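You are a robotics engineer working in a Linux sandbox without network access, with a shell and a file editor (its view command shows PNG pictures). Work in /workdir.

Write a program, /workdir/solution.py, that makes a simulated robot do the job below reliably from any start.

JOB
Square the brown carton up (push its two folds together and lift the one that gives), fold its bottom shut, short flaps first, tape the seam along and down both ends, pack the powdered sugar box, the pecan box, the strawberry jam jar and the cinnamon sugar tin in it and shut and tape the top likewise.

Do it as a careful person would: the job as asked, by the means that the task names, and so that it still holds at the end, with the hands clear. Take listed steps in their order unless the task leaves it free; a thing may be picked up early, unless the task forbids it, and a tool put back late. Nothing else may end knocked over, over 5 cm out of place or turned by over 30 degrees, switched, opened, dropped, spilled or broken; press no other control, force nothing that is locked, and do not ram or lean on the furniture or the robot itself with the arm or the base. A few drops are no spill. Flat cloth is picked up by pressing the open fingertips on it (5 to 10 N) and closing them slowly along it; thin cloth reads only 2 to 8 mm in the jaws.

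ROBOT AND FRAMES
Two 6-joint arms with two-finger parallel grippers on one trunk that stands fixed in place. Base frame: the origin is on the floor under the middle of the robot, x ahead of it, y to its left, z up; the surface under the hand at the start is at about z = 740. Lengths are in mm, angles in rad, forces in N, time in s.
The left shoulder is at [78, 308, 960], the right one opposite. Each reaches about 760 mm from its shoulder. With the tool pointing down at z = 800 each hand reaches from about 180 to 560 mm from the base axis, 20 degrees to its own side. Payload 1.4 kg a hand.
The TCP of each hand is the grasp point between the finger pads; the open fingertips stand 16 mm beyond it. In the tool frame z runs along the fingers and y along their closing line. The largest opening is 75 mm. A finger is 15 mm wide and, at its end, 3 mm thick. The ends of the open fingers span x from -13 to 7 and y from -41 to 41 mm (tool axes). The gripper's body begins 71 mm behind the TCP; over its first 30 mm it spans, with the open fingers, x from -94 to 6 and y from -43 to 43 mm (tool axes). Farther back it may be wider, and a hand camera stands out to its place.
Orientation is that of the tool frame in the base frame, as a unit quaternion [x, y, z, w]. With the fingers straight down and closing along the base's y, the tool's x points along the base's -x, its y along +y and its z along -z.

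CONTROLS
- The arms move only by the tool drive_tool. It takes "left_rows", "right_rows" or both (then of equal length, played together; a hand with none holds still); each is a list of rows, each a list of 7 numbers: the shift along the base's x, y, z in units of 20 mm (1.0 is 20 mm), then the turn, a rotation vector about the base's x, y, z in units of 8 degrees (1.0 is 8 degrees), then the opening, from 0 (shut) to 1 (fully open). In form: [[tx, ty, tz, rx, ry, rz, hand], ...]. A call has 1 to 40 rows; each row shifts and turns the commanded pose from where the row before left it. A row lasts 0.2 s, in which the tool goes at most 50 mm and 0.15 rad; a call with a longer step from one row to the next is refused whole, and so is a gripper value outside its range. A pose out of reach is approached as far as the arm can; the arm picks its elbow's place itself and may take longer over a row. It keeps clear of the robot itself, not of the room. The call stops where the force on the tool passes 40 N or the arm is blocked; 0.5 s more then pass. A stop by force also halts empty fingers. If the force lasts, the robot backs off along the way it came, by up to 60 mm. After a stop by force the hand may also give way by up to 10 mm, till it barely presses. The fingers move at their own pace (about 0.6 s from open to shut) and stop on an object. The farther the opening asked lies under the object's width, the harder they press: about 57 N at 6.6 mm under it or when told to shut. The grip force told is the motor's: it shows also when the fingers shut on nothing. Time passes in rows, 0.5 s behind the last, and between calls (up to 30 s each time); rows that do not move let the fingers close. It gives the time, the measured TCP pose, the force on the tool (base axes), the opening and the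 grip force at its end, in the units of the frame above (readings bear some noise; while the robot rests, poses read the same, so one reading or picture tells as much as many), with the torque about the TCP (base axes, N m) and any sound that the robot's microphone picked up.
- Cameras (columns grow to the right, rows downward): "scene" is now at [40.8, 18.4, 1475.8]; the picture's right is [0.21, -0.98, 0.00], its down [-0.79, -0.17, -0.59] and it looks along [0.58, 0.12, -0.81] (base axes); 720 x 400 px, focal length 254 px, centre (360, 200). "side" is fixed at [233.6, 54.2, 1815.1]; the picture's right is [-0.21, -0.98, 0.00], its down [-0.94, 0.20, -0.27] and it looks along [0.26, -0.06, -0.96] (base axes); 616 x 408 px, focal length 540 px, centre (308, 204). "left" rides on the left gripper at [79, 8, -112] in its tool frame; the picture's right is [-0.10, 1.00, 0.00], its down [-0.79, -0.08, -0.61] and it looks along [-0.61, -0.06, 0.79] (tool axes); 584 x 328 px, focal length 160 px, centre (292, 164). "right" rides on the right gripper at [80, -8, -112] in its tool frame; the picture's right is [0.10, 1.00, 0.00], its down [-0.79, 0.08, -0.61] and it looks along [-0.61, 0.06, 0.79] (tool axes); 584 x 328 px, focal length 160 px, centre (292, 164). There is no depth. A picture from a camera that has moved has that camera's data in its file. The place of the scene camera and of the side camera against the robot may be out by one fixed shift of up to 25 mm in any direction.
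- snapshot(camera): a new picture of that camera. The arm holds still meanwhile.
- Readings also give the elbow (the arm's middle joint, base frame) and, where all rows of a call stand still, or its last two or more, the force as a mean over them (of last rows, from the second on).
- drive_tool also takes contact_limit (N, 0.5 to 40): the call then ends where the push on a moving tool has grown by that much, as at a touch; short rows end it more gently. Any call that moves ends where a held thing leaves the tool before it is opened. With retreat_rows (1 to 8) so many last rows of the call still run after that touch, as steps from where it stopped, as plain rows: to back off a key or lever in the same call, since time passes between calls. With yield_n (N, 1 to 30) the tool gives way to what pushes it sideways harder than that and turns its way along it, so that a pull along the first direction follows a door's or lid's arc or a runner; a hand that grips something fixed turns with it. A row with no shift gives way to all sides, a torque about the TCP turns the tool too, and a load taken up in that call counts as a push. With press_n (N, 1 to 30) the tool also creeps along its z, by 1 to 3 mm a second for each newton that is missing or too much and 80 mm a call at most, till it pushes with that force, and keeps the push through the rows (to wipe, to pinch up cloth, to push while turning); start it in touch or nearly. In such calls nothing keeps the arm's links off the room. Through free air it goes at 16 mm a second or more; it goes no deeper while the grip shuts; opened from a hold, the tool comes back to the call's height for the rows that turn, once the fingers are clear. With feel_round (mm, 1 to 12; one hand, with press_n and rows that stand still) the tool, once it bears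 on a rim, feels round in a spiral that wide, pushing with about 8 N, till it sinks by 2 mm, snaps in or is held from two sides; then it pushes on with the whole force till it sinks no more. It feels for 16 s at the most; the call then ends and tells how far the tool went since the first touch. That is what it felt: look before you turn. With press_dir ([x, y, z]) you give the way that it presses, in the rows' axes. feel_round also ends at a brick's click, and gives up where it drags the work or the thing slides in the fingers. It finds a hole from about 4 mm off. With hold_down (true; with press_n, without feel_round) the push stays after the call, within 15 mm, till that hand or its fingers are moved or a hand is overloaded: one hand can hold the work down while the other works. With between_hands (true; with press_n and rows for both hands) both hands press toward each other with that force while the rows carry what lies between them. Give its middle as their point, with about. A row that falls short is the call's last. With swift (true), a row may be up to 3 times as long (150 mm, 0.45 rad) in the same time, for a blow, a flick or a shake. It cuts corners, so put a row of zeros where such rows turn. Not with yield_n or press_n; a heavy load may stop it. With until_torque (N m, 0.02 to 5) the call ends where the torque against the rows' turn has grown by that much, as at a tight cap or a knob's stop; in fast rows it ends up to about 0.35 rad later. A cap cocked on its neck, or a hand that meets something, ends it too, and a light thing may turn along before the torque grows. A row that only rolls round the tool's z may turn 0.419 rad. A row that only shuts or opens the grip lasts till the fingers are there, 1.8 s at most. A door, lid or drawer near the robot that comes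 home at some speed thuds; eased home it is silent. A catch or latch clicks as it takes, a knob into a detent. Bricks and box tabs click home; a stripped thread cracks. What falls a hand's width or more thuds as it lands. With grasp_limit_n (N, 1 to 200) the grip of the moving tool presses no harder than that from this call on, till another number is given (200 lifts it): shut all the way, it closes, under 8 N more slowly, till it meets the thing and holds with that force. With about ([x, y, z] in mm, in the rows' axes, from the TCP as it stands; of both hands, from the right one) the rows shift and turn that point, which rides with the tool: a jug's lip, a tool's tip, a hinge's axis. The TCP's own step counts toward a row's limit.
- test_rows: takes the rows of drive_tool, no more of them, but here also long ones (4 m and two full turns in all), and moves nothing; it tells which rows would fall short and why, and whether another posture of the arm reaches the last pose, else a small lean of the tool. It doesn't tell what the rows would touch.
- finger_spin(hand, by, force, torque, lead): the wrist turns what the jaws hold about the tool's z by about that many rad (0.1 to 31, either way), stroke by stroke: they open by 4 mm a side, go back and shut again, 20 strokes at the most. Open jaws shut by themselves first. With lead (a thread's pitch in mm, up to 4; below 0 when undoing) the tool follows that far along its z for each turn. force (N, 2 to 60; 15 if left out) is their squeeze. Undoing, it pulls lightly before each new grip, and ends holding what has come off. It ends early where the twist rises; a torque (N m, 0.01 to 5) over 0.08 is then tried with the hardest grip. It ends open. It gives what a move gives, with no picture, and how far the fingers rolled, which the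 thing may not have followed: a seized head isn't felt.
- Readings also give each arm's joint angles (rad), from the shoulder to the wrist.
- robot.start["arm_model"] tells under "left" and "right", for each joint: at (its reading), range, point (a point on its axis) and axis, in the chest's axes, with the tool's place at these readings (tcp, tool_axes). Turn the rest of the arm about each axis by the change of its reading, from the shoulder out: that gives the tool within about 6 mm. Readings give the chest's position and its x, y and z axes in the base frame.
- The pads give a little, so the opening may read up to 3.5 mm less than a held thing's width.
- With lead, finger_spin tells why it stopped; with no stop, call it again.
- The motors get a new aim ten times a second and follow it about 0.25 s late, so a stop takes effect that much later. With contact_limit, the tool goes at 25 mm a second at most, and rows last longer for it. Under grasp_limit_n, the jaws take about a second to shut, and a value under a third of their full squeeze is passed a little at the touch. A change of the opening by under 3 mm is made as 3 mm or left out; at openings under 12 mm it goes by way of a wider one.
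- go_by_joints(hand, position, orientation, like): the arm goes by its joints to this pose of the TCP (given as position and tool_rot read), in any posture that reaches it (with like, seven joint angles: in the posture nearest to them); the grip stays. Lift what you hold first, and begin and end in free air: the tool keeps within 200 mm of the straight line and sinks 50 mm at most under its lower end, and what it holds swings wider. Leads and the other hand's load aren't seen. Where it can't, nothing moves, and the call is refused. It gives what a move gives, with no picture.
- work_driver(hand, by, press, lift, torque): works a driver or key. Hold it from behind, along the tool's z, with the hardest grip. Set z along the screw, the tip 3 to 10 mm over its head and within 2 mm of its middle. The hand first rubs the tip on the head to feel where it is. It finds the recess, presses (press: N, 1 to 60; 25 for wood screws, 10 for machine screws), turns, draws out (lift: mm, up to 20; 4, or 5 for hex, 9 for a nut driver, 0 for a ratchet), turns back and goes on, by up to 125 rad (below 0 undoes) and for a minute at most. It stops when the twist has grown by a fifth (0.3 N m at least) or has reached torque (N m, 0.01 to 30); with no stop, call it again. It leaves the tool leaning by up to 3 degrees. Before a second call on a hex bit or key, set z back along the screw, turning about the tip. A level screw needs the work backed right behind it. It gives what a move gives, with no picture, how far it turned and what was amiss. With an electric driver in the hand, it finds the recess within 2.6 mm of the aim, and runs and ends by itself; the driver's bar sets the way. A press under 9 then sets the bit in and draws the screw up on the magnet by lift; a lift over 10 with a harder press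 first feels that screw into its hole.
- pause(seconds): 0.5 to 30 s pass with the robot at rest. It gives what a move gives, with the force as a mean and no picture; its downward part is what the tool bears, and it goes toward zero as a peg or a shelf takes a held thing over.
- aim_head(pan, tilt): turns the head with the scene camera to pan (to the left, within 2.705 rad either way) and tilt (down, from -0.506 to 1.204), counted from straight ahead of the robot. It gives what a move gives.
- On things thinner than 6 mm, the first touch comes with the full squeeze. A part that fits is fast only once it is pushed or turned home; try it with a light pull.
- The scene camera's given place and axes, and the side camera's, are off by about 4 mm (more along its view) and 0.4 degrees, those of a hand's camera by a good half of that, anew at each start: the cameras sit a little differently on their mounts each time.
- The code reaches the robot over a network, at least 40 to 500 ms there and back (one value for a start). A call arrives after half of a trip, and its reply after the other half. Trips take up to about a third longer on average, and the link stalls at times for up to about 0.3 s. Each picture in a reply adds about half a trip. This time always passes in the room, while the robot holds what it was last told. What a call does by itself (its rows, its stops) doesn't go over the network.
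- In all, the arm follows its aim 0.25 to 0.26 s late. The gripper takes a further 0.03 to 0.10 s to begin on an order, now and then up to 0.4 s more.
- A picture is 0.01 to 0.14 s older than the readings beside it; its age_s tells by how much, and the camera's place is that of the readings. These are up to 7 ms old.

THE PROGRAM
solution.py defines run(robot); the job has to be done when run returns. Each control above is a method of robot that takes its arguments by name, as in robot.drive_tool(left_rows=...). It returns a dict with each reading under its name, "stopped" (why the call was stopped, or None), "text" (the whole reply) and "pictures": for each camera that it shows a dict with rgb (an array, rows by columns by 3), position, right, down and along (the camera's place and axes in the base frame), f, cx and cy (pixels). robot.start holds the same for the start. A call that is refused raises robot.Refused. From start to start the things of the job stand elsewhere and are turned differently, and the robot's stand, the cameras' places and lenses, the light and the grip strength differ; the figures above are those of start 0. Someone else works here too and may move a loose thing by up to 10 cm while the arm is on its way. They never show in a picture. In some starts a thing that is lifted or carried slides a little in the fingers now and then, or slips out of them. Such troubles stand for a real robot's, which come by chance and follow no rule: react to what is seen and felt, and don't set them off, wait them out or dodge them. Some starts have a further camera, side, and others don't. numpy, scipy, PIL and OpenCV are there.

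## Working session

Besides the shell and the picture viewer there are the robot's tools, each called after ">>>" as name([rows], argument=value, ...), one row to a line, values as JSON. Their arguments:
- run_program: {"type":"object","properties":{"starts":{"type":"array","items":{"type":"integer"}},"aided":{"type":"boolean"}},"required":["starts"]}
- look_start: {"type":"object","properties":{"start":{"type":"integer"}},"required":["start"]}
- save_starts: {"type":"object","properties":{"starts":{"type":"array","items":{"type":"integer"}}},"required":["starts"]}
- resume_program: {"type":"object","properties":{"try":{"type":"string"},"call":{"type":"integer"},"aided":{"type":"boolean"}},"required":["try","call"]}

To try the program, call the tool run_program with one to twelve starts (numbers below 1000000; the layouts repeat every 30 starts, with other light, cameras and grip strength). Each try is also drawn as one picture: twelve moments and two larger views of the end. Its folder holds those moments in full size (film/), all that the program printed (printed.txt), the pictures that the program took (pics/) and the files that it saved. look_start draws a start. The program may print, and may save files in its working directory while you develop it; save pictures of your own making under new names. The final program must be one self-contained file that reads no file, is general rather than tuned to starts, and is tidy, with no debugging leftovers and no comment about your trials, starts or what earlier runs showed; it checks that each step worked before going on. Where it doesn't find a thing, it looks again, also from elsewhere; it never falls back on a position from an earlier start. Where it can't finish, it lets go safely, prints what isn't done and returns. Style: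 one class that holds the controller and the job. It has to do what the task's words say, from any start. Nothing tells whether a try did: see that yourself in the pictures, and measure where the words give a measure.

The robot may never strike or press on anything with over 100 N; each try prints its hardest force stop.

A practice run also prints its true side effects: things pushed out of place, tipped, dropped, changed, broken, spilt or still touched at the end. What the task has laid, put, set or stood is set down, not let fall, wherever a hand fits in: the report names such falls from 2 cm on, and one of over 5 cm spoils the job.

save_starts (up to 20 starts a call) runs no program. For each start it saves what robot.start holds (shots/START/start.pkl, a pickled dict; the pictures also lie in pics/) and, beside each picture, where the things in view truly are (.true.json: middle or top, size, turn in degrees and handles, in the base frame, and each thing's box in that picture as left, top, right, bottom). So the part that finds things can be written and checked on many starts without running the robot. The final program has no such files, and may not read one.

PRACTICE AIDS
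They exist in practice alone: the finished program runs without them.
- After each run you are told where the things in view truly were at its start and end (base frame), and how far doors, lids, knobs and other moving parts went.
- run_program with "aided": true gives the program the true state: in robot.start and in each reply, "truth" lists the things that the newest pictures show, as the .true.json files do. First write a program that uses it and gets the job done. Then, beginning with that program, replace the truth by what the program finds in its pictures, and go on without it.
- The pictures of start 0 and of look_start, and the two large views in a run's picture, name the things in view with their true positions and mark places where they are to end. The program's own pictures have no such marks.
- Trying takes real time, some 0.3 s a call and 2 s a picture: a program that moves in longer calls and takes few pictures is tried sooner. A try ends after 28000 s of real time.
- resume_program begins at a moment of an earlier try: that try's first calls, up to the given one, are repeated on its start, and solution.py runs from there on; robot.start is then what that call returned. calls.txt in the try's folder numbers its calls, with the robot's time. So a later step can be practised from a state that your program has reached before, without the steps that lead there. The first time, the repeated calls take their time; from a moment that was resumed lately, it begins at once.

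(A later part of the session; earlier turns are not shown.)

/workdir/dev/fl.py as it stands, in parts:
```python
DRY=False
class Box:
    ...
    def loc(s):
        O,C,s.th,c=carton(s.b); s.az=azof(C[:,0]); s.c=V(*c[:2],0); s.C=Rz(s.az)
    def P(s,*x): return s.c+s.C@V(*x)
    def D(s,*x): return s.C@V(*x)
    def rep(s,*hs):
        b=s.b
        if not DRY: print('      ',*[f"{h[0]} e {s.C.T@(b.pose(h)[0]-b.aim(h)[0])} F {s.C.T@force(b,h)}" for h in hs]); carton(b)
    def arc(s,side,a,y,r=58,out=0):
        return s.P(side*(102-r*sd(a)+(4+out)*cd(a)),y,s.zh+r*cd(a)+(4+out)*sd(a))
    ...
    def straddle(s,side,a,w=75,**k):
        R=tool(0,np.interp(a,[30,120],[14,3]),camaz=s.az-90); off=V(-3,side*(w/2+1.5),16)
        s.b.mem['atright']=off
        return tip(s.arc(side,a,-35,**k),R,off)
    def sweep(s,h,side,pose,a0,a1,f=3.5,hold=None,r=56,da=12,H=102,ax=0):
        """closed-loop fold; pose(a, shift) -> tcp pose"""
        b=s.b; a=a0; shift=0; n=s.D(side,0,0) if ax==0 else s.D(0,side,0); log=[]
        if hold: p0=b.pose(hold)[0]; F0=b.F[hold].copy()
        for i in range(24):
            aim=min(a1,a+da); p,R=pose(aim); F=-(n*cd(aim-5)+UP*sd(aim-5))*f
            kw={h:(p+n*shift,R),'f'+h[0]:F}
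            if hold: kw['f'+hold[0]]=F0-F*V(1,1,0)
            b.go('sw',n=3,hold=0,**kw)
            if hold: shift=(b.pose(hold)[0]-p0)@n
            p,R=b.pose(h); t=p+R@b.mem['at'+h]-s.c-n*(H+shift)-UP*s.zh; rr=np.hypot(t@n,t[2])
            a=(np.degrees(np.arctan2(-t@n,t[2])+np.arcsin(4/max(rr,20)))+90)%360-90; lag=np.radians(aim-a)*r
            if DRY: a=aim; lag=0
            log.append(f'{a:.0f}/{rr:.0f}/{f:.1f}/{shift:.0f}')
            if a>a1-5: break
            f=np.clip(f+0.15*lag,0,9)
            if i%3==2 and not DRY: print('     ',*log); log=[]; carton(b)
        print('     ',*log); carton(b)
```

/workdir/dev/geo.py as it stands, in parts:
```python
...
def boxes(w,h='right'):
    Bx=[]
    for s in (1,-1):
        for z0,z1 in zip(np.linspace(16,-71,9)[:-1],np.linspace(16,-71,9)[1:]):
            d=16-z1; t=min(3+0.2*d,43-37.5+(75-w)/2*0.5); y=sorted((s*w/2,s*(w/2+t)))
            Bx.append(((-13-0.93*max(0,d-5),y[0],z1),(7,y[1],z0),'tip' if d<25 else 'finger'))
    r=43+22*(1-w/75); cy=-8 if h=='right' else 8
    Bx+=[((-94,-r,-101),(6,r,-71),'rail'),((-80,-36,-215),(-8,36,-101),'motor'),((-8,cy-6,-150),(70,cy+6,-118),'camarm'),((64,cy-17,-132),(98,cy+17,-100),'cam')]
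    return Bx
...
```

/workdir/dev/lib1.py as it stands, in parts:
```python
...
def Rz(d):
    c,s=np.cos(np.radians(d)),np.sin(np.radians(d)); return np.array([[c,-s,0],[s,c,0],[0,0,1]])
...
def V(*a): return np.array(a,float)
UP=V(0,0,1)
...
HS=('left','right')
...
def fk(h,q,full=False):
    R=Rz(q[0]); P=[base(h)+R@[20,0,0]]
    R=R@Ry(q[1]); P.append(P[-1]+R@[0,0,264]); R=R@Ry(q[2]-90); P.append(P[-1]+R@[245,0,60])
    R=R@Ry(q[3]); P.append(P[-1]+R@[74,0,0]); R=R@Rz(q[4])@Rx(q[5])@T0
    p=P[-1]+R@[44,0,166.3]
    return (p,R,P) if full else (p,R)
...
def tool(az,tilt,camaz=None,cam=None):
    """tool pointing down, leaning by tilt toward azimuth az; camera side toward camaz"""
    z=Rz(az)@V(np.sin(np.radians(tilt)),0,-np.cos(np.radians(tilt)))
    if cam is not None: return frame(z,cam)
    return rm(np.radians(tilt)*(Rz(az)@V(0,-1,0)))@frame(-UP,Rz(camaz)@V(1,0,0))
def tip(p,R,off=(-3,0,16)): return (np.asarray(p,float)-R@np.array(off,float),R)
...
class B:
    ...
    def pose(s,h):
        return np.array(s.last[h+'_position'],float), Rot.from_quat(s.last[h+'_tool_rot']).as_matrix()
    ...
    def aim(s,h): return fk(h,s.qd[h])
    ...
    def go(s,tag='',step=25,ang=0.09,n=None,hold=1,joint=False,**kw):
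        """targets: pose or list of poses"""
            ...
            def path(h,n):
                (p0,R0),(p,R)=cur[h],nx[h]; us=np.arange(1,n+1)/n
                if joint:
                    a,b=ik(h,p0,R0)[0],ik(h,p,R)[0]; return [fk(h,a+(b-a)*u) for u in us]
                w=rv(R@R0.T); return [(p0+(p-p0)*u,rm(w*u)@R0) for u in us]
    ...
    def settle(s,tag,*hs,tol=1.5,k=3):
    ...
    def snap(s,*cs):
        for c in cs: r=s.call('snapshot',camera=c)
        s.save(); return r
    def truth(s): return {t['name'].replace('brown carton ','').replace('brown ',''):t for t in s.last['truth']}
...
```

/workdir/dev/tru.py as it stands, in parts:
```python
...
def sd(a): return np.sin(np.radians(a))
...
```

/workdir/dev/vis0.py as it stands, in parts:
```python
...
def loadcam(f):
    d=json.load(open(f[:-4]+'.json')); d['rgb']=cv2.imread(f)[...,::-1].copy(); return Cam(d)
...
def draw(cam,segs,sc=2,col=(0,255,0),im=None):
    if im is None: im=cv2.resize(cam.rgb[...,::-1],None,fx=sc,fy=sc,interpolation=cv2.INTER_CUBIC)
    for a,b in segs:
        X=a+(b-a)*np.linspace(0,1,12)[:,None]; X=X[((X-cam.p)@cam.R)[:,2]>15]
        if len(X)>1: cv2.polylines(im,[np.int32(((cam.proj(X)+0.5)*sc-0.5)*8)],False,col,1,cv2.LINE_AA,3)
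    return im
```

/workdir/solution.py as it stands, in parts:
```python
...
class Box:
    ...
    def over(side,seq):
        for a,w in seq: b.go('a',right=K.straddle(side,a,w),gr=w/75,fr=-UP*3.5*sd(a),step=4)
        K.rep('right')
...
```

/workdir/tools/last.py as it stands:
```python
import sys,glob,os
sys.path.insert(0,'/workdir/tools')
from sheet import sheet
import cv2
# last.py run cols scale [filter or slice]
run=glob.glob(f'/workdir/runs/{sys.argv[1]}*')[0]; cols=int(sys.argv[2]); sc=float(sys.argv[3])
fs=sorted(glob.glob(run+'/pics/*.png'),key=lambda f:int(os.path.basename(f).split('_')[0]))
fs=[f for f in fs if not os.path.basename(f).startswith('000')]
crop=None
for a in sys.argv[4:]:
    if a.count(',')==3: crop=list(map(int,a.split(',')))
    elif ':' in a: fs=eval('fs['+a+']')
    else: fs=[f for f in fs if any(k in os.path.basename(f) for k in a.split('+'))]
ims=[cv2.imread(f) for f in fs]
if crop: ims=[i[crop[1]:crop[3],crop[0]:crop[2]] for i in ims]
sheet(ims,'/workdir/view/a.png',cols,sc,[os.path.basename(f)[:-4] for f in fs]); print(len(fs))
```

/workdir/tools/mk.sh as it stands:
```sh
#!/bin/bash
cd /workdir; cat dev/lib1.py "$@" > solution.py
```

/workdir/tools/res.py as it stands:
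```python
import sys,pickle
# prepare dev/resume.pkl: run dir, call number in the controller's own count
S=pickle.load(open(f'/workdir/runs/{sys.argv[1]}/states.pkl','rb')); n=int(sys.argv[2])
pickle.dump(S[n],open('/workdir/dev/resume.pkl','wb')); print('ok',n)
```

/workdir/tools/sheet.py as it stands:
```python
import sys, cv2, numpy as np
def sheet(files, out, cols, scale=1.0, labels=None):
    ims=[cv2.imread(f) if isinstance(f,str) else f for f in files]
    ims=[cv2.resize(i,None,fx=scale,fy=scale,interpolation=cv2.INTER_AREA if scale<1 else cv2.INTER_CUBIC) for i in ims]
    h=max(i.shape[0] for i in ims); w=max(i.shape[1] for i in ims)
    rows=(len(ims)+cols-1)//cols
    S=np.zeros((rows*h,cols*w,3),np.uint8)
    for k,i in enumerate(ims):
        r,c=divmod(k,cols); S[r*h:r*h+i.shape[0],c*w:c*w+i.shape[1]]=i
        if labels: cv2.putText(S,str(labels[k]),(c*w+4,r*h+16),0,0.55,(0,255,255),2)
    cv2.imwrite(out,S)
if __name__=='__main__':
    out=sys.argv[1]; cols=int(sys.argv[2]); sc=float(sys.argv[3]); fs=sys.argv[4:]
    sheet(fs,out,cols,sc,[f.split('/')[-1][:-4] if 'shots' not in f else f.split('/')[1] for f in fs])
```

>>> resume_program(try="runs/041_start0", call=113, aided=true)

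```text
start 0: the program ran to its end; ended at 289 s after 55 calls; force stops 0; side effects: none; picture: runs/047_start0/film.png
truly, at the start (base frame, mm): brown carton middle [454.0, -240.0, 742.0], turned -102.0 degrees; powdered sugar box middle [575.0, 171.0, 762.0], turned -152.0 degrees; brown carton inside top [405.0, -230.0, 813.0], turned -102.0 degrees; pecan box middle [491.0, 125.0, 760.0], turned -152.0 degrees; strawberry jam jar middle [622.0, 85.0, 766.0], turned -152.0 degrees; cinnamon sugar tin middle [538.0, 39.0, 764.0], turned -152.0 degrees; brown carton front bottom flap middle [364.0, -221.0, 742.0], turned to 0.0 degrees (shut 90.0, open 0.0); brown carton left bottom flap middle [374.0, -193.0, 748.0], turned to 0.0 degrees (shut 90.0, open 0.0); brown carton back bottom flap middle [335.0, -358.0, 751.0], turned to 0.0 degrees (shut 90.0, open 0.0); brown carton left wall middle [460.0, -211.0, 748.0], turned to 2.0 degrees (shut 90.0, open 0.0); brown carton back wall middle [424.0, -377.0, 751.0], turned to 178.0 degrees (shut 90.0, open 0.0); brown carton left top flap middle [545.0, -229.0, 748.0], turned to 0.0 degrees (shut 90.0, open 0.0); brown carton front top flap middle [543.0, -260.0, 742.0], turned to 0.0 degrees (shut 90.0, open 0.0); yellow napkin middle [486.0, 499.0, 764.0], its own corners [[453.0, 529.0, 741.0], [474.0, 381.0, 745.0], [515.0, 525.0, 799.0], [494.0, 623.0, 729.0]], 22% lying open; brown carton back top flap middle [514.0, -396.0, 751.0], turned to 0.0 degrees (shut 90.0, open 0.0); red tape gun middle [509.0, -581.0, 769.0], turned 13.0 degrees
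truly, at the end (base frame, mm): brown carton middle [386.0, -275.0, 866.0], turned -58.0 degrees; powdered sugar box middle [575.0, 171.0, 762.0], turned -152.0 degrees; brown carton inside top [447.0, -237.0, 916.0], turned -58.0 degrees; pecan box middle [491.0, 125.0, 760.0], turned -152.0 degrees; strawberry jam jar middle [622.0, 85.0, 766.0], turned -152.0 degrees; cinnamon sugar tin middle [538.0, 39.0, 764.0], turned -152.0 degrees; brown carton right bottom flap middle [486.0, -296.0, 928.0], turned to 73.8 degrees (shut 90.0, open 0.0); brown carton front bottom flap middle [386.0, -275.0, 958.0], turned to -1.3 degrees (shut 90.0, open 0.0); brown carton right wall middle [503.0, -325.0, 866.0], turned to 87.3 degrees (shut 90.0, open 0.0); brown carton back bottom flap middle [511.0, -204.0, 958.0], turned to 0.6 degrees (shut 90.0, open 0.0); brown carton back wall middle [511.0, -204.0, 866.0], turned to 92.7 degrees (shut 90.0, open 0.0); brown carton left bottom flap middle [395.0, -154.0, 954.0], turned to 1.3 degrees (shut 90.0, open 0.0); brown carton right top flap middle [503.0, -325.0, 779.0], turned to 0.2 degrees (shut 90.0, open 0.0); brown carton left wall middle [394.0, -153.0, 866.0], turned to 87.3 degrees (shut 90.0, open 0.0); brown carton front top flap middle [387.0, -275.0, 775.0], turned to 0.5 degrees (shut 90.0, open 0.0); brown carton back top flap middle [511.0, -204.0, 775.0], turned to 0.2 degrees (shut 90.0, open 0.0)
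truly, parts that move: brown carton front bottom flap turns from 90 (shut) to 0 (open) degrees: 0 at the start, -2.4 to 0 on the way, -1.3 at the end; brown carton left bottom flap turns from 90 (shut) to 0 (open) degrees: 0 at the start, -1.1 to 10.4 on the way, 1.3 at the end; brown carton back bottom flap turns from 90 (shut) to 0 (open) degrees: 0 at the start, 0 to 0.7 on the way, 0.6 at the end; brown carton left wall turns from 90 (shut) to 0 (open) degrees: 2 at the start, 2 to 92.1 on the way, 87.3 at the end; brown carton back wall turns from 90 (shut) to 0 (open) degrees: 178 at the start, 87.9 to 178 on the way, 92.7 at the end; brown carton left top flap turns from 90 (shut) to 0 (open) degrees: 0 at the start, 0 to 0 on the way, -0 at the end; brown carton front top flap turns from 90 (shut) to 0 (open) degrees: 0 at the start, 0 to 1 on the way, 0.5 at the end; brown carton back top flap turns from 90 (shut) to 0 (open) degrees: 0 at the start, 0 to 0.4 on the way, 0.2 at the end
   ~#114 th 83 c [ 446.  -223.7  867.5] Xaz -64 up [  -0. -100.    1.] fB=-2 res1 
      17/48/2.5/0 25/50/1.7/0 30/50/2.4/0
   ~#123 th 92 c [ 443.1 -212.8  866.3] Xaz -64 up [   0. -100.    0.] fB=-2 rB=18 res1 
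      38/50/3.3/0 44/50/4.0/0 54/51/4.9/0
   ~#127 th 92 c [ 443.2 -212.8  866.3] Xaz -64 up [   0. -100.   -0.] fB=-2 rB=43 res1 
      66/52/5.1/0 81/53/5.2/0 97/52/4.7/0
   ~#131 th 92 c [ 443.2 -212.8  866.3] Xaz -64 up [   0. -100.   -0.] fB=-2 rB=95 res1 
       r e [4.5 1.1 0.7] F [-0.3  0.3 -3.5]
   ~#133 th 87 c [ 445.5 -218.   866.3] Xaz -65 up [   0. -100.   -0.] fB=-2 rB=125 res0 
   ~#136 th 87 c [ 445.5 -218.   866.3] Xaz -65 up [   0. -100.   -0.] rB=125 res0 
       l e [-4.4 -0.7  3.9] F [ 6.9  0.7 -2.3]
   ~#142 th 88 c [ 446.7 -217.5  866.3] Xaz -66 up [   0. -100.   -0.] rB=126 res0 
      15/73/2.5/6 20/65/2.0/7 23/51/3.1/8
   ~#146 th 87 c [ 447.  -221.4  868.4] Xaz -65 up [  -2. -100.    0.] lB=8 rB=122 res1 
      25/47/4.5/8 29/42/5.9/9 33/34/7.1/9
   ~#150 th 87 c [ 445.5 -222.   868.3] Xaz -64 up [  -2. -100.    0.] lB=10 rB=123 res0 
      46/20/8.3/10 94/10/8.1/9 110/8/2.8/-10
   ~#154 th 87 c [ 453.8 -238.5  866.3] Xaz -64 up [  -0. -100.   -0.] lB=4 rB=124 res0 
      111/8/2.2/-20 113/8/3.5/-24 115/8/4.5/-25
   ~#158 th 87 c [ 462.  -252.   866.3] Xaz -64 up [   0. -100.   -0.] lB=8 rB=126 res1 
       l e [-9.2 -3.8 -3.8] F [ 2.5  0.6 -1.3]
   ~#160 th 87 c [ 458.3 -243.5  866.3] Xaz -63 up [   0. -100.    0.] rB=126 res0 
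       r e [5.6 1.2 6.3] F [-0.4  0.2 -4.8]
   ~#164 th 87 c [ 445.5 -224.7  866.3] Xaz -61 up [   0. -100.    0.] rB=156 res0 
       r e [ 1.2  0.2 -7.9] F [-0.2  0.5  2.5]
   ~#167 th 87 c [ 448.5 -239.4  866.3] Xaz -58 up [   0. -100.   -0.] rB=74 res1 
   ~#168 th 87 c [ 448.5 -239.4  866.3] Xaz -58 up [   0. -100.   -0.] rB=74 res1
```

```bash
cd /workdir && python3 tools/last.py 047 3 3.2 6:12 270,90,430,250
```

```text
6
```

View /workdir/view/a.png

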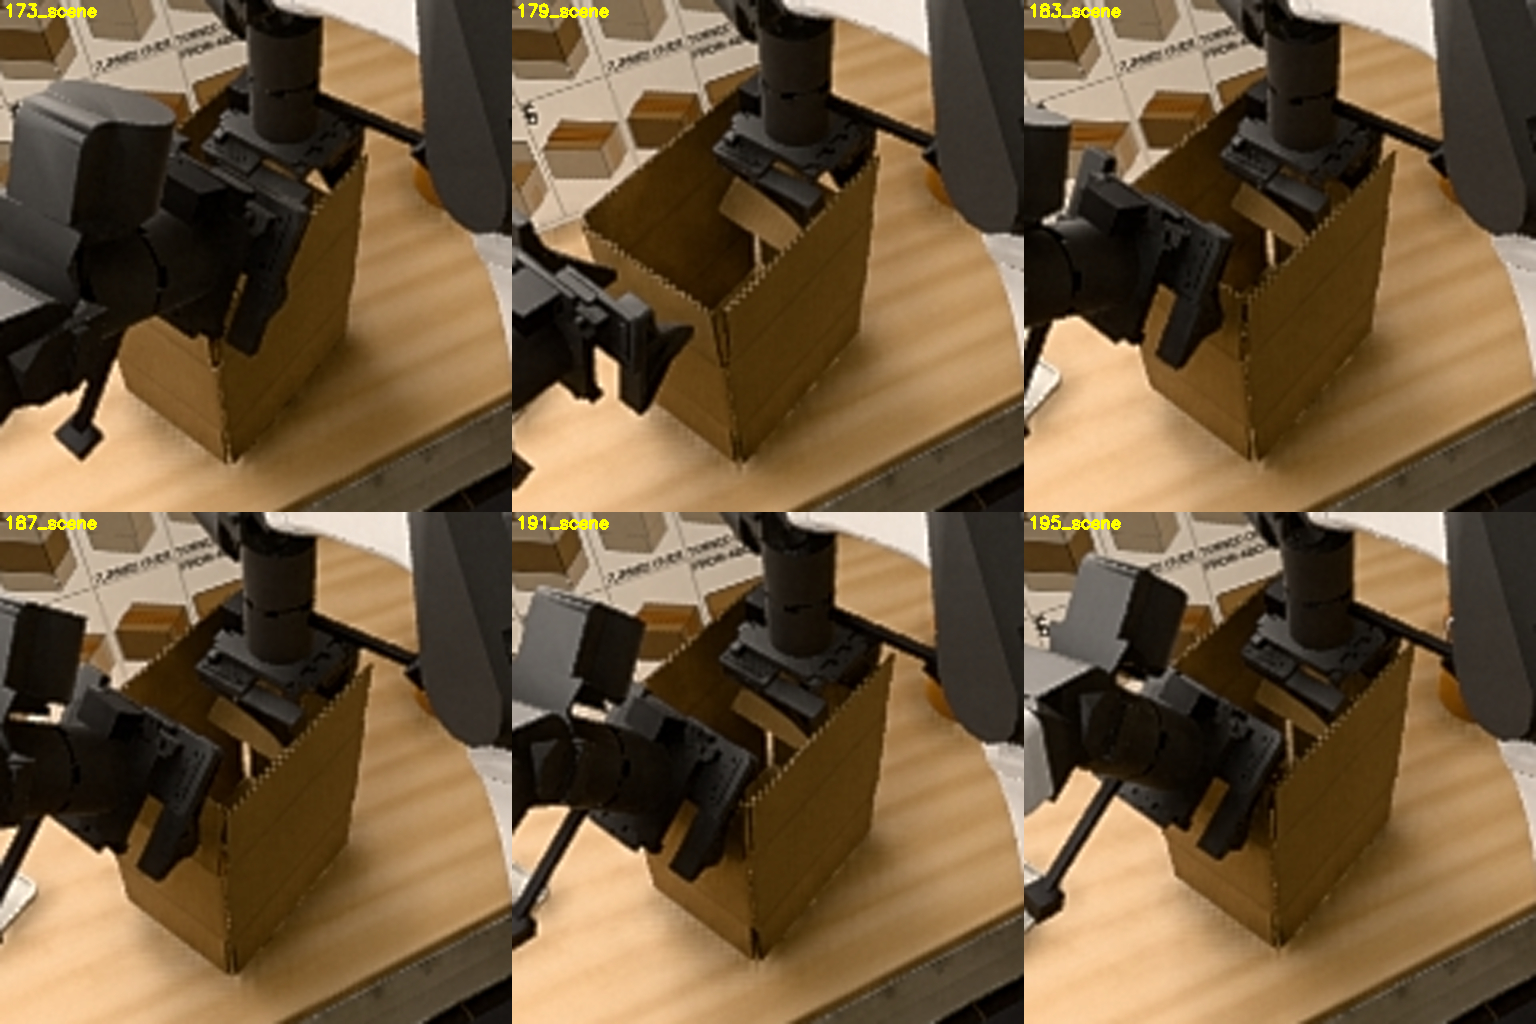

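```bash
cd /workdir && python3 - <<'EOF'
import json,glob
f=sorted(glob.glob('shots/0/**/*scene*.true.json',recursive=True))[0]
T=json.load(open(f)); T=T if isinstance(T,list) else T.get('things',T)
for t in T:
    if 'carton' in t['name']: print({k:v for k,v in t.items() if k not in('box',)})
EOF
```

```text
{'name': 'brown carton', 'centre': [454.0, -240.0, 742.0], 'size': [200.0, 111.0, 4.0], 'yaw': -102.0, 'tilt': 0, 'foot_top_z': [740.0, 743.0]}
{'name': 'brown carton inside', 'top': [405.0, -230.0, 813.0], 'size': [188.0, 128.0], 'yaw': -102.0}
{'name': 'brown carton front bottom flap', 'centre': [364.0, -221.0, 742.0], 'handles': [[344.0, -184.0, 742.0]], 'moves': 'turns', 'axis': [0.21, 0.98, 0.0], 'pivot': [399.0, -229.0, 742.0], 'now': 0.0, 'shut_open': [90.0, 0.0]}
{'name': 'brown carton left bottom flap', 'centre': [374.0, -193.0, 748.0], 'handles': [[343.0, -209.0, 749.0]], 'moves': 'turns', 'axis': [-0.21, -0.98, 0.03], 'pivot': [409.0, -200.0, 748.0], 'now': 0.0, 'shut_open': [90.0, 0.0]}
{'name': 'brown carton back bottom flap', 'centre': [335.0, -358.0, 751.0], 'handles': [[302.0, -384.0, 751.0]], 'moves': 'turns', 'axis': [-0.21, -0.98, 0.0], 'pivot': [370.0, -366.0, 751.0], 'now': 0.0, 'shut_open': [90.0, 0.0]}
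{'name': 'brown carton left wall', 'centre': [460.0, -211.0, 748.0], 'moves': 'turns', 'axis': [-0.98, 0.21, 0.0], 'pivot': [445.0, -279.0, 749.0], 'now': 2.0, 'shut_open': [90.0, 0.0]}
{'name': 'brown carton back wall', 'centre': [424.0, -377.0, 751.0], 'moves': 'turns', 'axis': [-0.98, 0.21, 0.0], 'pivot': [403.0, -475.0, 749.0], 'now': 178.0, 'shut_open': [90.0, 0.0]}
{'name': 'brown carton left top flap', 'centre': [545.0, -229.0, 748.0], 'handles': [[572.0, -235.0, 748.0]], 'moves': 'turns', 'axis': [0.21, 0.98, -0.03], 'pivot': [511.0, -222.0, 748.0], 'now': 0.0, 'shut_open': [90.0, 0.0]}
{'name': 'brown carton front top flap', 'centre': [543.0, -260.0, 742.0], 'handles': [[570.0, -265.0, 742.0]], 'moves': 'turns', 'axis': [-0.21, -0.98, 0.0], 'pivot': [508.0, -252.0, 742.0], 'now': 0.0, 'shut_open': [90.0, 0.0]}
{'name': 'brown carton back top flap', 'centre': [514.0, -396.0, 751.0], 'handles': [[540.0, -402.0, 751.0]], 'moves': 'turns', 'axis': [0.21, 0.98, 0.0], 'pivot': [479.0, -389.0, 751.0], 'now': 0.0, 'shut_open': [90.0, 0.0]}
```

```bash
cd /workdir && sed -n 1,40p dev/vis0.py; cat runs/047*/pics/179_scene.json | head -c 600; ls runs/047*/pics | tr '\n' ' '
```

```text
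import cv2
from scipy.ndimage import map_coordinates
from scipy.optimize import least_squares
class Cam:
    def __init__(s,d):
        s.p=np.array(d['position'],float); R=np.c_[d['right'],d['down'],d['along']]; u,_,vt=np.linalg.svd(R); s.R=u@vt
        s.f=d['f']; s.c=V(d['cx'],d['cy']); s.rgb=d['rgb']
    def proj(s,X,p=None,R=None):
        Y=(np.asarray(X,float)-(s.p if p is None else p))@(s.R if R is None else R)
        return Y[...,:2]/np.maximum(Y[...,2:],1)*s.f+s.c-0.5
    def ray(s,uv):
        uv=(np.asarray(uv,float)+0.5-s.c)/s.f; return np.concatenate([uv,np.ones_like(uv[...,:1])],-1)@s.R.T
    def onz(s,uv,z):
        d=s.ray(uv); return s.p+d*((z-s.p[2])/d[...,2:])
def loadcam(f):
    d=json.load(open(f[:-4]+'.json')); d['rgb']=cv2.imread(f)[...,::-1].copy(); return Cam(d)
def flat_segs():
    S=[]
    def line(*p): S.extend(zip(p,p[1:]))
    for g in (1,-1):
        line((-100,g*127.2,3.8),(40,g*127.2,3.8))
        line((40,g*127.2,12.5),(240,g*127.2,12.5),(240,g*55.6,12.5),(40,g*55.6,12.5),(40,g*127.2,12.5))
        line((-100,g*51.8,7.6),(40,g*51.8,12.5))
        line((-100,g*127.2,3.8),(-100,0,3.8)); line((240,g*55.6,12.5),(240,0,12.5))
    return np.array(S,float)
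def draw(cam,segs,sc=2,col=(0,255,0),im=None):
    if im is None: im=cv2.resize(cam.rgb[...,::-1],None,fx=sc,fy=sc,interpolation=cv2.INTER_CUBIC)
    for a,b in segs:
        X=a+(b-a)*np.linspace(0,1,12)[:,None]; X=X[((X-cam.p)@cam.R)[:,2]>15]
        if len(X)>1: cv2.polylines(im,[np.int32(((cam.proj(X)+0.5)*sc-0.5)*8)],False,col,1,cv2.LINE_AA,3)
    return im
{"position": [27.4, -40.1, 1470.6], "right": [-0.4801, -0.8772, 0.0], "down": [-0.7386, 0.4042, -0.5395], "along": [0.4733, -0.259, -0.842], "f": 254.2, "cx": 360.0, "cy": 200.0, "age_s": 0.022}149_scene.json 149_scene.png 150_scene.json 150_scene.png 160_scene.json 160_scene.png 164_scene.json 164_scene.png 168_scene.json 168_scene.png 170_scene.json 170_scene.png 173_scene.json 173_scene.png 179_scene.json 179_scene.png 183_scene.json 183_scene.png 187_scene.json 187_scene.png 191_scene.json 191_scene.png 195_scene.json 195_scene.png 197_scene.json 197_scene.png 201_scene.json 201_scene.png 204_scene.json 204_scene.png 205_scene.json 205_scene.png 
```

```bash
cd /workdir && cat > /tmp/ov.py <<'EOF'
import sys,pickle; sys.path.insert(0,'/workdir/dev')
from lib1 import *
import geo
exec(open('/workdir/dev/vis0.py').read())
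S=pickle.load(open('/workdir/runs/047_start0/states.pkl','rb'))
ims=[]
for n,pic in ((142,179),(136,173)):
    st=S[n]; cam=loadcam(f'/workdir/runs/047_start0/pics/{pic}_scene.png'); segs=[]
    c=V(446.7,-217.5,0); C=Rz(-66)
    for s in (1,-1):
        for a,b in (((-104,s*74,740),(-104,s*74,993)),((104,s*74,740),(104,s*74,993)),((-104,s*74,993),(104,s*74,993)),((s*104,-74,918),(s*104,74,918))): segs.append((c+C@V(*a),c+C@V(*b)))
    im=draw(cam,segs,6)
    for h in HS:
        p,R=fk(h,st['qd'][h]); segs=[]
        w=st['grip'][h]*75
        for lo,hi,nm in geo.boxes(w,h):
            if nm in('rail','cam','motor') or hi[2]==16:
                K=np.array([[(lo,hi)[i][0],(lo,hi)[j][1],(lo,hi)[k][2]] for i in(0,1) for j in(0,1) for k in(0,1)])@R.T+p
                segs+=[(K[i],K[j]) for i in range(8) for j in range(i) if bin(i^j).count('1')==1]
        im=draw(cam,segs,6,(0,255,255),im)
    ims.append(cv2.convertScaleAbs(im[70*6:240*6,230*6:400*6],alpha=1.7))
cv2.imwrite('/workdir/view/a.png',np.hstack(ims))
EOF
python3 /tmp/ov.py
```

```text
(no output)
```

View /workdir/view/a.png

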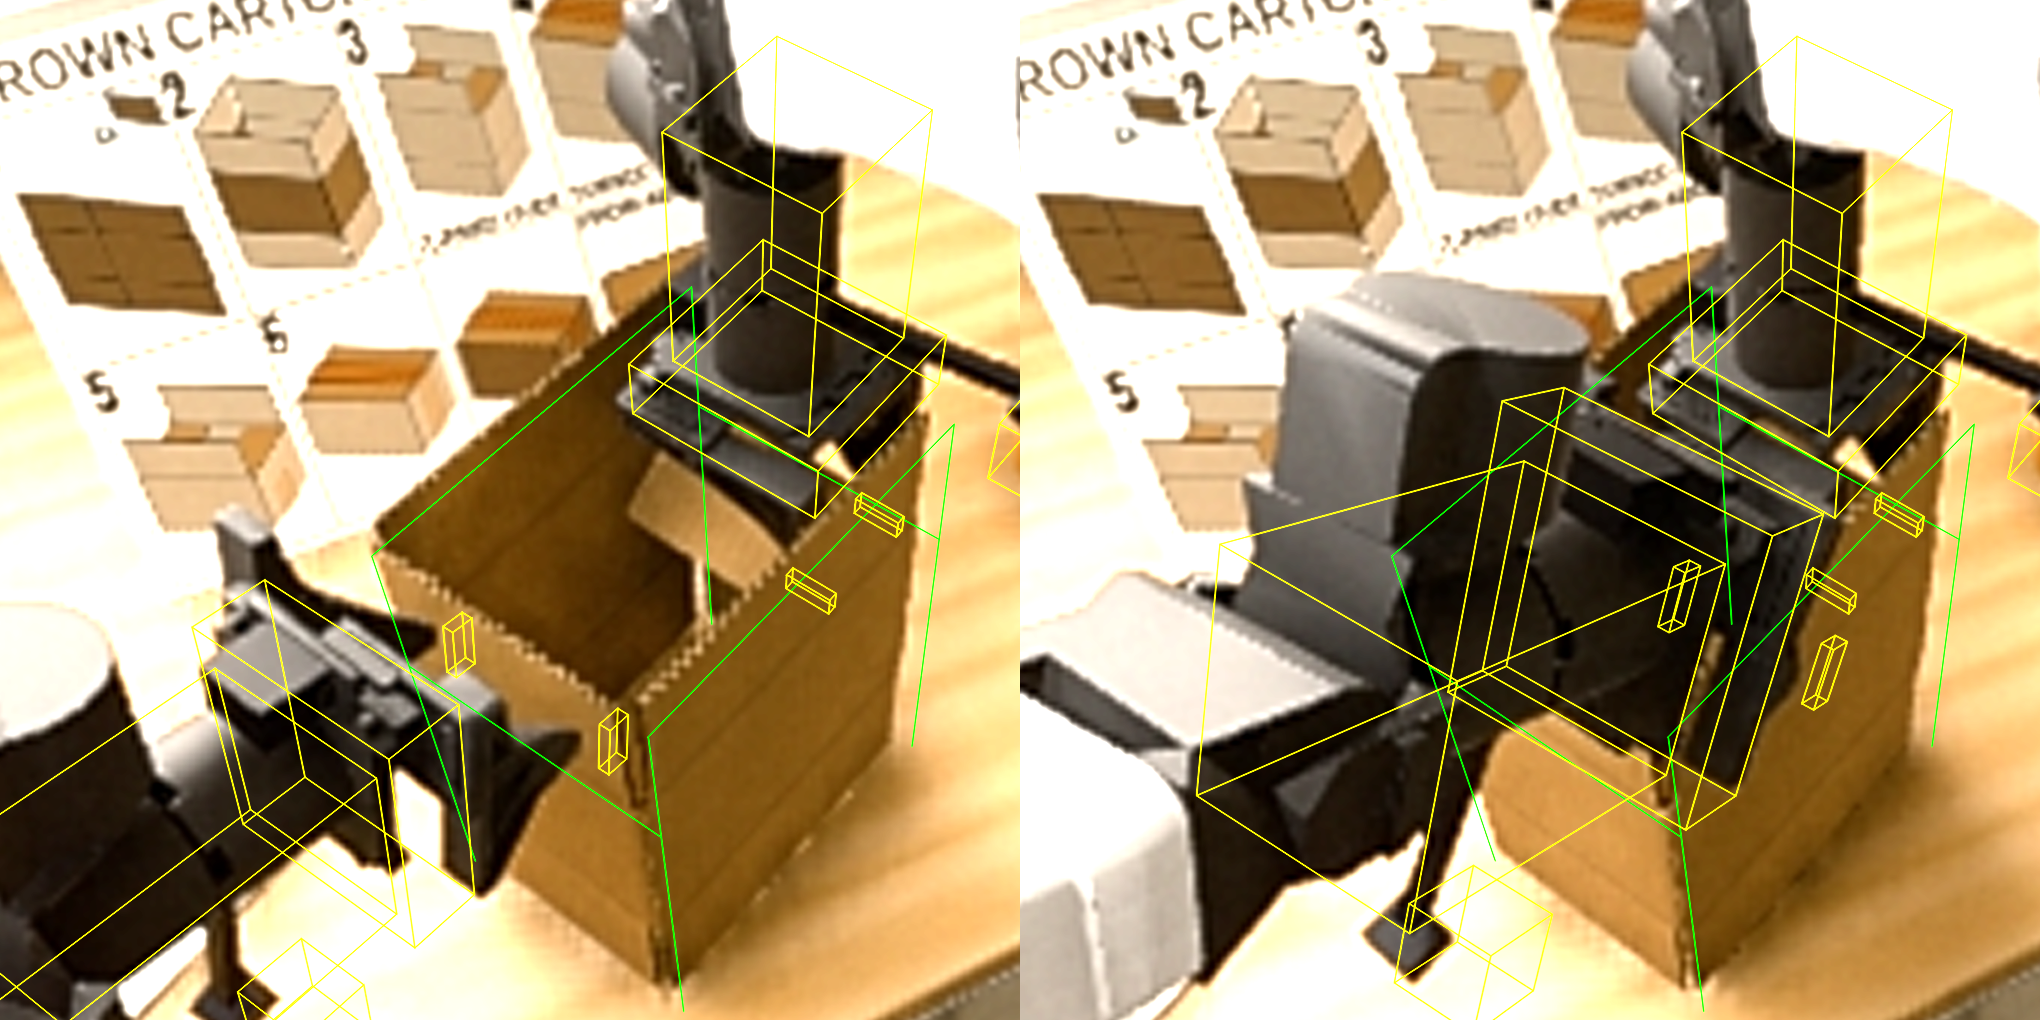

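```bash
cd /workdir && cat > dev/e19.py <<'EOF'
def run(robot):
    b=B(robot); b.quiet=True; K=Box(b); P,D=K.P,K.D
    OL=V(3,0,16); R=b.aim('left')[1]; F0=b.F['right'].copy(); p0=b.pose('right')[0]; f=0
    b.snap('left')
    for x in (-100,-92,-84,-76,-68,-60,-52):
        f+=0.6
        b.go('a',left=tip(P(x,-12,972),R,OL),fl=D(min(f,4),0,0),fr=F0-D(f,0,0),n=3)
        sh=(b.pose('right')[0]-p0)@D(1,0,0); f+=0.1*sh; K.rep('left','right')
        if x in(-84,-60): b.snap('left')
EOF
tools/mk.sh dev/tru.py dev/fl.py dev/e19.py; python3 tools/res.py 047_start0 142
```

```text
ok 142
```

>>> resume_program(try="runs/047_start0", call=142, aided=true)

```text
start 0: the program ran to its end; ended at 271 s after 18 calls; force stops 0; side effects: brunch carton right is still touched; brunch carton left bottom is still touched; brunch carton right bottom is still touched; picture: runs/048_start0/film.png
truly, at the start (base frame, mm): brown carton middle [454.0, -240.0, 742.0], turned -102.0 degrees; powdered sugar box middle [575.0, 171.0, 762.0], turned -152.0 degrees; brown carton inside top [405.0, -230.0, 813.0], turned -102.0 degrees; pecan box middle [491.0, 125.0, 760.0], turned -152.0 degrees; strawberry jam jar middle [622.0, 85.0, 766.0], turned -152.0 degrees; cinnamon sugar tin middle [538.0, 39.0, 764.0], turned -152.0 degrees; brown carton front bottom flap middle [364.0, -221.0, 742.0], turned to 0.0 degrees (shut 90.0, open 0.0); brown carton left bottom flap middle [374.0, -193.0, 748.0], turned to 0.0 degrees (shut 90.0, open 0.0); brown carton back bottom flap middle [335.0, -358.0, 751.0], turned to 0.0 degrees (shut 90.0, open 0.0); brown carton left wall middle [460.0, -211.0, 748.0], turned to 2.0 degrees (shut 90.0, open 0.0); brown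 carton back wall middle [424.0, -377.0, 751.0], turned to 178.0 degrees (shut 90.0, open 0.0); brown carton left top flap middle [545.0, -229.0, 748.0], turned to 0.0 degrees (shut 90.0, open 0.0); brown carton front top flap middle [543.0, -260.0, 742.0], turned to 0.0 degrees (shut 90.0, open 0.0); yellow napkin middle [486.0, 499.0, 764.0], its own corners [[453.0, 529.0, 741.0], [474.0, 381.0, 745.0], [515.0, 525.0, 799.0], [494.0, 623.0, 729.0]], 22% lying open; brown carton back top flap middle [514.0, -396.0, 751.0], turned to 0.0 degrees (shut 90.0, open 0.0); red tape gun middle [509.0, -581.0, 769.0], turned 13.0 degrees
truly, at the end (base frame, mm): brown carton middle [386.0, -255.0, 872.0], turned -66.0 degrees; powdered sugar box middle [575.0, 171.0, 762.0], turned -152.0 degrees; brown carton inside top [453.0, -229.0, 922.0], turned -66.0 degrees; pecan box middle [491.0, 125.0, 760.0], turned -152.0 degrees; strawberry jam jar middle [622.0, 85.0, 766.0], turned -152.0 degrees; cinnamon sugar tin middle [538.0, 39.0, 764.0], turned -152.0 degrees; brown carton left bottom flap middle [421.0, -156.0, 959.0], turned to 33.3 degrees (shut 90.0, open 0.0); brown carton right bottom flap middle [482.0, -294.0, 899.0], turned to 124.5 degrees (shut 90.0, open 0.0); brown carton right wall middle [493.0, -319.0, 866.0], turned to 90.0 degrees (shut 90.0, open 0.0); brown carton front bottom flap middle [388.0, -261.0, 964.0], turned to -1.3 degrees (shut 90.0, open 0.0); brown carton left wall middle [411.0, -133.0, 879.0], turned to 90.0 degrees (shut 90.0, open 0.0); brown carton back bottom flap middle [520.0, -202.0, 964.0], turned to 0.6 degrees (shut 90.0, open 0.0); brown carton right top flap middle [491.0, -314.0, 779.0], turned to 0.2 degrees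 (shut 90.0, open 0.0); brown carton back wall middle [518.0, -197.0, 872.0], turned to 90.0 degrees (shut 90.0, open 0.0); brown carton front top flap middle [384.0, -250.0, 781.0], turned to 0.1 degrees (shut 90.0, open 0.0); brown carton back top flap middle [515.0, -192.0, 781.0], turned to 0.4 degrees (shut 90.0, open 0.0)
truly, parts that move: brown carton front bottom flap turns from 90 (shut) to 0 (open) degrees: 0 at the start, -2.4 to 0 on the way, -1.3 at the end; brown carton left bottom flap turns from 90 (shut) to 0 (open) degrees: 0 at the start, -1.1 to 33.3 on the way, 33.3 at the end; brown carton back bottom flap turns from 90 (shut) to 0 (open) degrees: 0 at the start, 0 to 0.7 on the way, 0.6 at the end; brown carton left wall turns from 90 (shut) to 0 (open) degrees: 2 at the start, 2 to 92.1 on the way, 90 at the end; brown carton back wall turns from 90 (shut) to 0 (open) degrees: 178 at the start, 87.9 to 178 on the way, 90 at the end; brown carton left top flap turns from 90 (shut) to 0 (open) degrees: 0 at the start, 0 to 0 on the way, -0 at the end; brown carton front top flap turns from 90 (shut) to 0 (open) degrees: 0 at the start, 0 to 1 on the way, 0.1 at the end; brown carton back top flap turns from 90 (shut) to 0 (open) degrees: 0 at the start, 0 to 0.4 on the way, 0.4 at the end
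   ~#143 th 88 c [ 446.7 -217.5  866.3] Xaz -66 up [   0. -100.   -0.] rB=126 res0 
       l e [-3.6 -3.5  3.7] F [ 6.1  1.1 -2. ] r e [ 2.   0.4 -2.1] F [-0.5  0.1 -2.6]
   ~#146 th 88 c [ 446.7 -217.5  866.3] Xaz -66 up [   0. -100.   -0.] rB=126 res0 
       l e [-3.2 -3.5  7.9] F [ 7.7  1.2 -2.4] r e [ 0.3  0.7 -3.3] F [-0.9  0.  -2.4]
   ~#148 th 89 c [ 448.9 -219.5  868.3] Xaz -66 up [  -2. -100.    0.] lB=2 rB=125 res1 
       l e [-1.9 -3.7 13.2] F [ 8.4  1.4 -2.6] r e [-0.1  0.7 -3.5] F [-1.2  0.1 -2.2]
   ~#150 th 89 c [ 450.5 -223.   870.9] Xaz -66 up [  -5. -100.    0.] lB=4 rB=124 res1 
       l e [-3.4 -3.5 12.7] F [10.5  1.5 -3.3] r e [-0.1  0.9 -3.7] F [-1.4 -0.  -2.4]
   ~#153 th 89 c [ 451.  -223.4  871.2] Xaz -66 up [  -5. -100.    0.] lB=10 rB=124 res1 
       l e [-4. -3. 13.] F [12.9  1.6 -3.6] r e [ 1.9  1.1 -3.7] F [-2.2  0.  -2. ]
   ~#155 th 90 c [ 452.1 -224.8  871.6] Xaz -67 up [  -5. -100.   -0.] lB=16 rB=124 res1 
       l e [-5.1 -3.4 11.8] F [14.6  1.7 -4. ] r e [ 2.4  1.1 -3.8] F [-2.8  0.  -2.1]
   ~#157 th 90 c [ 452.2 -225.4  872. ] Xaz -67 up [  -6. -100.   -0.] lB=24 rB=124 res1 
       l e [-5.4 -4.   9.3] F [15.3  1.7 -3.8] r e [ 2.4  0.9 -4.2] F [-3.4  0.  -2.1]
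   ~#160 th 90 c [ 452.  -226.   872.4] Xaz -66 up [  -6. -100.    0.] lB=33 rB=124 res0
```

```bash
cd /workdir && python3 tools/last.py 048 2 1.6 left
```

```text
3
```

View /workdir/view/a.png

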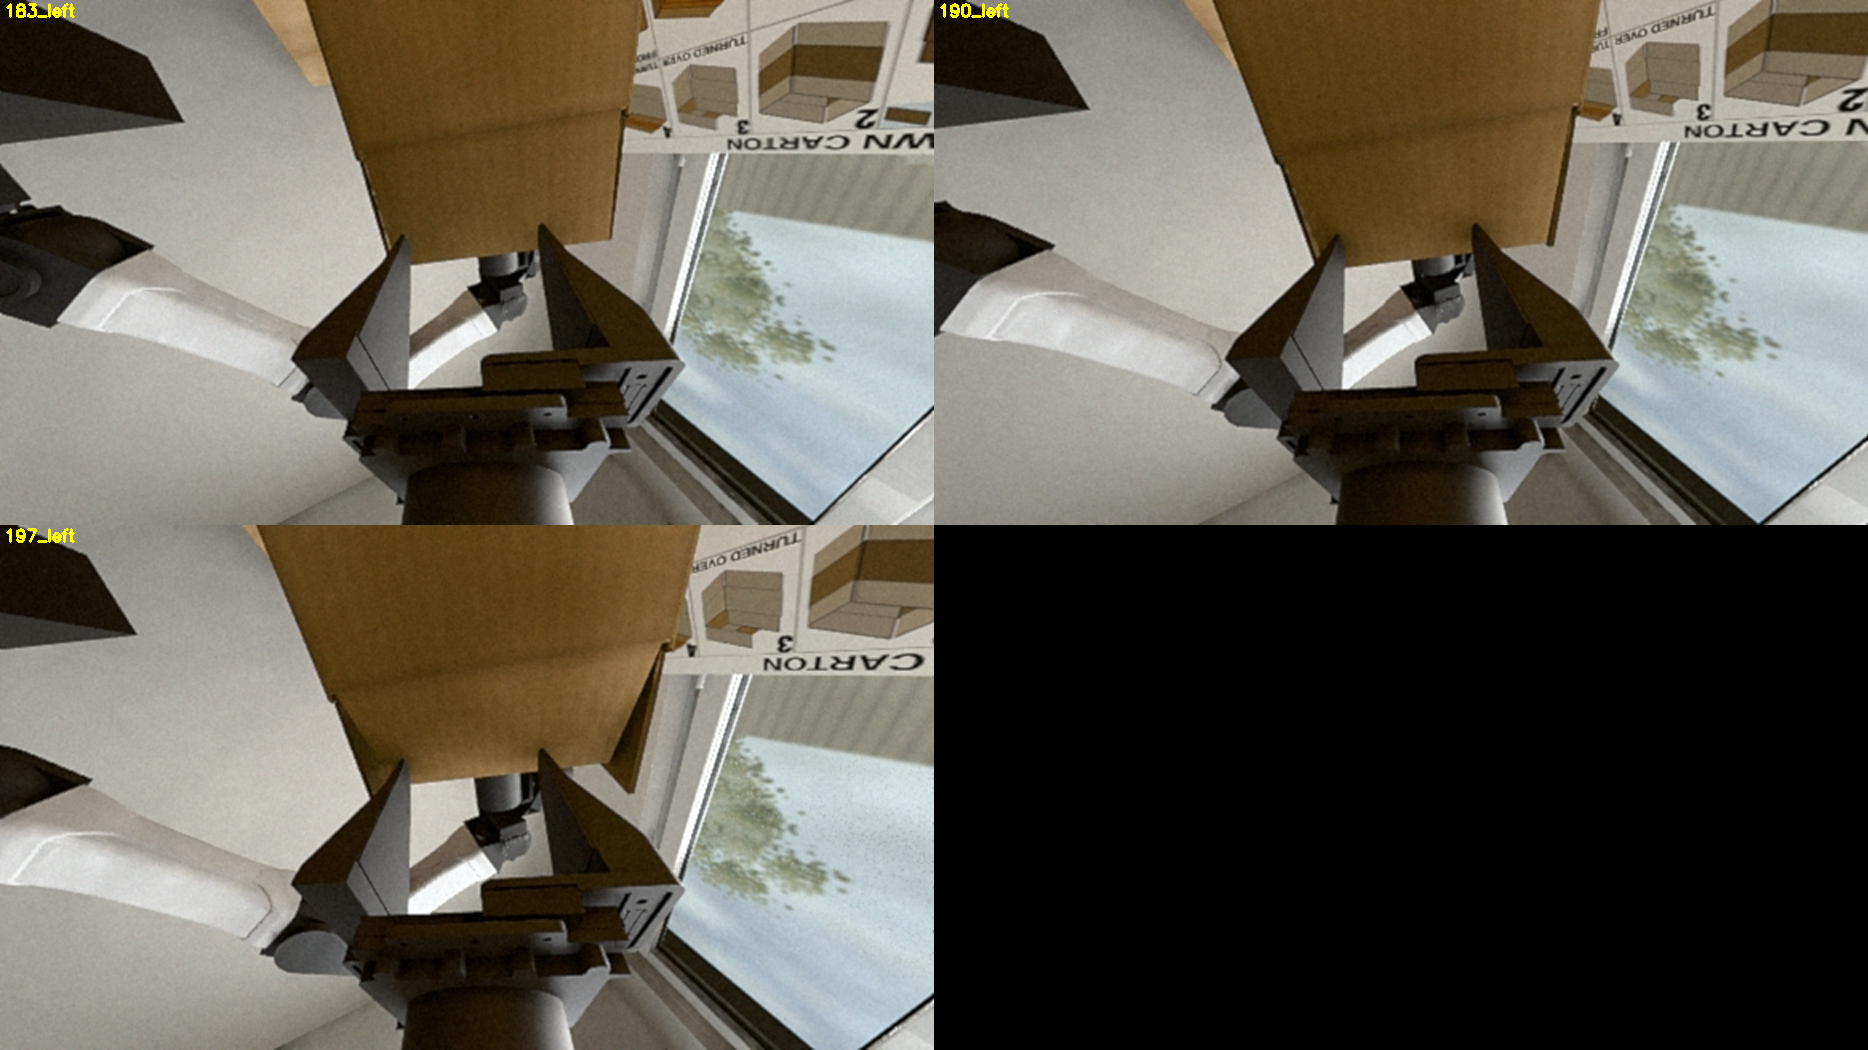

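```bash
cd /workdir && sed -i 's/t=min(3+0.2\*d,43-37.5+(75-w)\/2\*0.5)/t=3+0.2*d/' dev/geo.py && python3 - <<'EOF'
s=open('/workdir/dev/fl.py').read()
s=s.replace("if hold: shift=(b.pose(hold)[0]-p0)@n","if hold: u=(b.pose(hold)[0]-p0)@n; top=max(top,u); shift=u-top-4")
s=s.replace("a=a0; shift=0;","a=a0; shift=top=0;")
s+='''    def over(s,side,seq):
        for a,w in seq: s.b.go('a',right=s.straddle(side,a,w),gr=w/75,fr=-UP*3.5*sd(a),step=4)
        s.rep('right')
    def release(s,side):
        b=s.b
        b.go('rel',right=s.straddle(side,140,42),gr=42/75,fr=-UP*2,step=6); b.go('rel',right=s.straddle(side,117,54,r=54),gr=54/75,fr=(0,0,0),step=6)
        b.go('rel',right=(b.aim('right')[0]+UP*65,None),step=10); s.rep('right')
'''
open('/workdir/dev/fl.py','w').write(s)
EOF
cat > dev/e18.py <<'EOF'
def run(robot):
    b=B(robot); b.quiet=True; K=Box(b); P,D=K.P,K.D
    OL=V(-1,0,16); b.mem['atleft']=OL
    def faceL(a,**k): return tip(K.arc(-1,a,-12,r=54,**k),tool(K.az,np.interp(a,[0,30,75,120],[78,70,48,43]),camaz=K.az+180),OL)
    p,R=faceL(0,out=50); b.go('pre',left=[(p+UP*50,R),faceL(0,out=25)],gl=55/75); b.settle('s','left'); b.go('a',left=faceL(0),step=6); K.rep('left')
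    F0=b.F['right'].copy()
    K.sweep('left',-1,faceL,0,120,f=3,hold='right',r=54)
    b.go('a',left=[faceL(80),faceL(40)],fl=(0,0,0),fr=F0,step=8); K.rep('left')
    b.go('back',left=tip(P(-230,0,990),faceL(30)[1],OL)); K.loc()
    K.over(1,[(140,44),(160,26)]); K.release(1); K.loc()
    if not DRY and b.truth()['left bottom flap']['now']<35: return
    p,R=K.straddle(-1,45); b.go('up',right=[(b.aim('right')[0]+UP*30,R),(p+UP*25,R)],gr=1); b.settle('s','right')
    K.over(-1,[(55,75),(75,75),(95,75)]); K.over(-1,[(120,58),(140,44),(160,26)]); K.release(-1)
EOF
python3 tools/dry.py fl.py+e18.py 047_start0 136 446 -218 -65 | uniq | grep -v "^sw.*box 2"; tools/mk.sh dev/tru.py dev/fl.py dev/e18.py; python3 tools/res.py 047_start0 136
```

```text
pre    l: ik 40 box 35 ; 
a      l: ik 42 box 30 ; 
sw     l: ik 54 box 19 ; r: ik 22 box 6 finger/rw; 
sw     l: ik 61 box 17 ; r: ik 22 box 6 finger/rw; 
sw     l: ik 69 box 15 finger/front; r: ik 22 box 6 finger/rw; 
sw     l: ik 59 box 12 finger/front; r: ik 22 box 6 finger/rw; 
sw     l: ik 49 box 10 finger/front; r: ik 22 box 6 finger/rw; 
sw     l: ik 44 box 9 rail/front; r: ik 22 box 6 finger/rw; 
sw     l: ik 43 box 9 rail/front; r: ik 22 box 6 finger/rw; 
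      12/54/3.0/-4 24/54/3.0/-4 36/54/3.0/-4 48/54/3.0/-4 60/54/3.0/-4 72/54/3.0/-4 84/54/3.0/-4 96/54/3.0/-4 108/54/3.0/-4 120/54/3.0/-4
a      l: ik 44 box 9 rail/front; r: ik 22 box 6 finger/rw; 
back   l: ik 32 box 23 ; 
a      r: ik 23 box 1 finger/rw; 
a      r: ik 26 box -2 finger/rw; 
rel    r: ik 25 box -1 finger/rw; 
rel    r: ik 22 box 3 finger/rw; 
rel    r: ik 7 box 10 finger/rw; 
up     r: ik 10 box 24 ; 
a      r: ik 17 box 18 ; 
a      r: ik 22 box 17 ; 
a      r: ik 23 box 17 ; 
a      r: ik 25 box 7 finger/lw; 
a      r: ik 27 box 0 finger/lw; 
a      r: ik 30 box -1 finger/lw; 
rel    r: ik 29 box 1 finger/lw; 
rel    r: ik 25 box 5 finger/lw; 
rel    r: ik 11 box 8 finger/lw; 
ok 136
```

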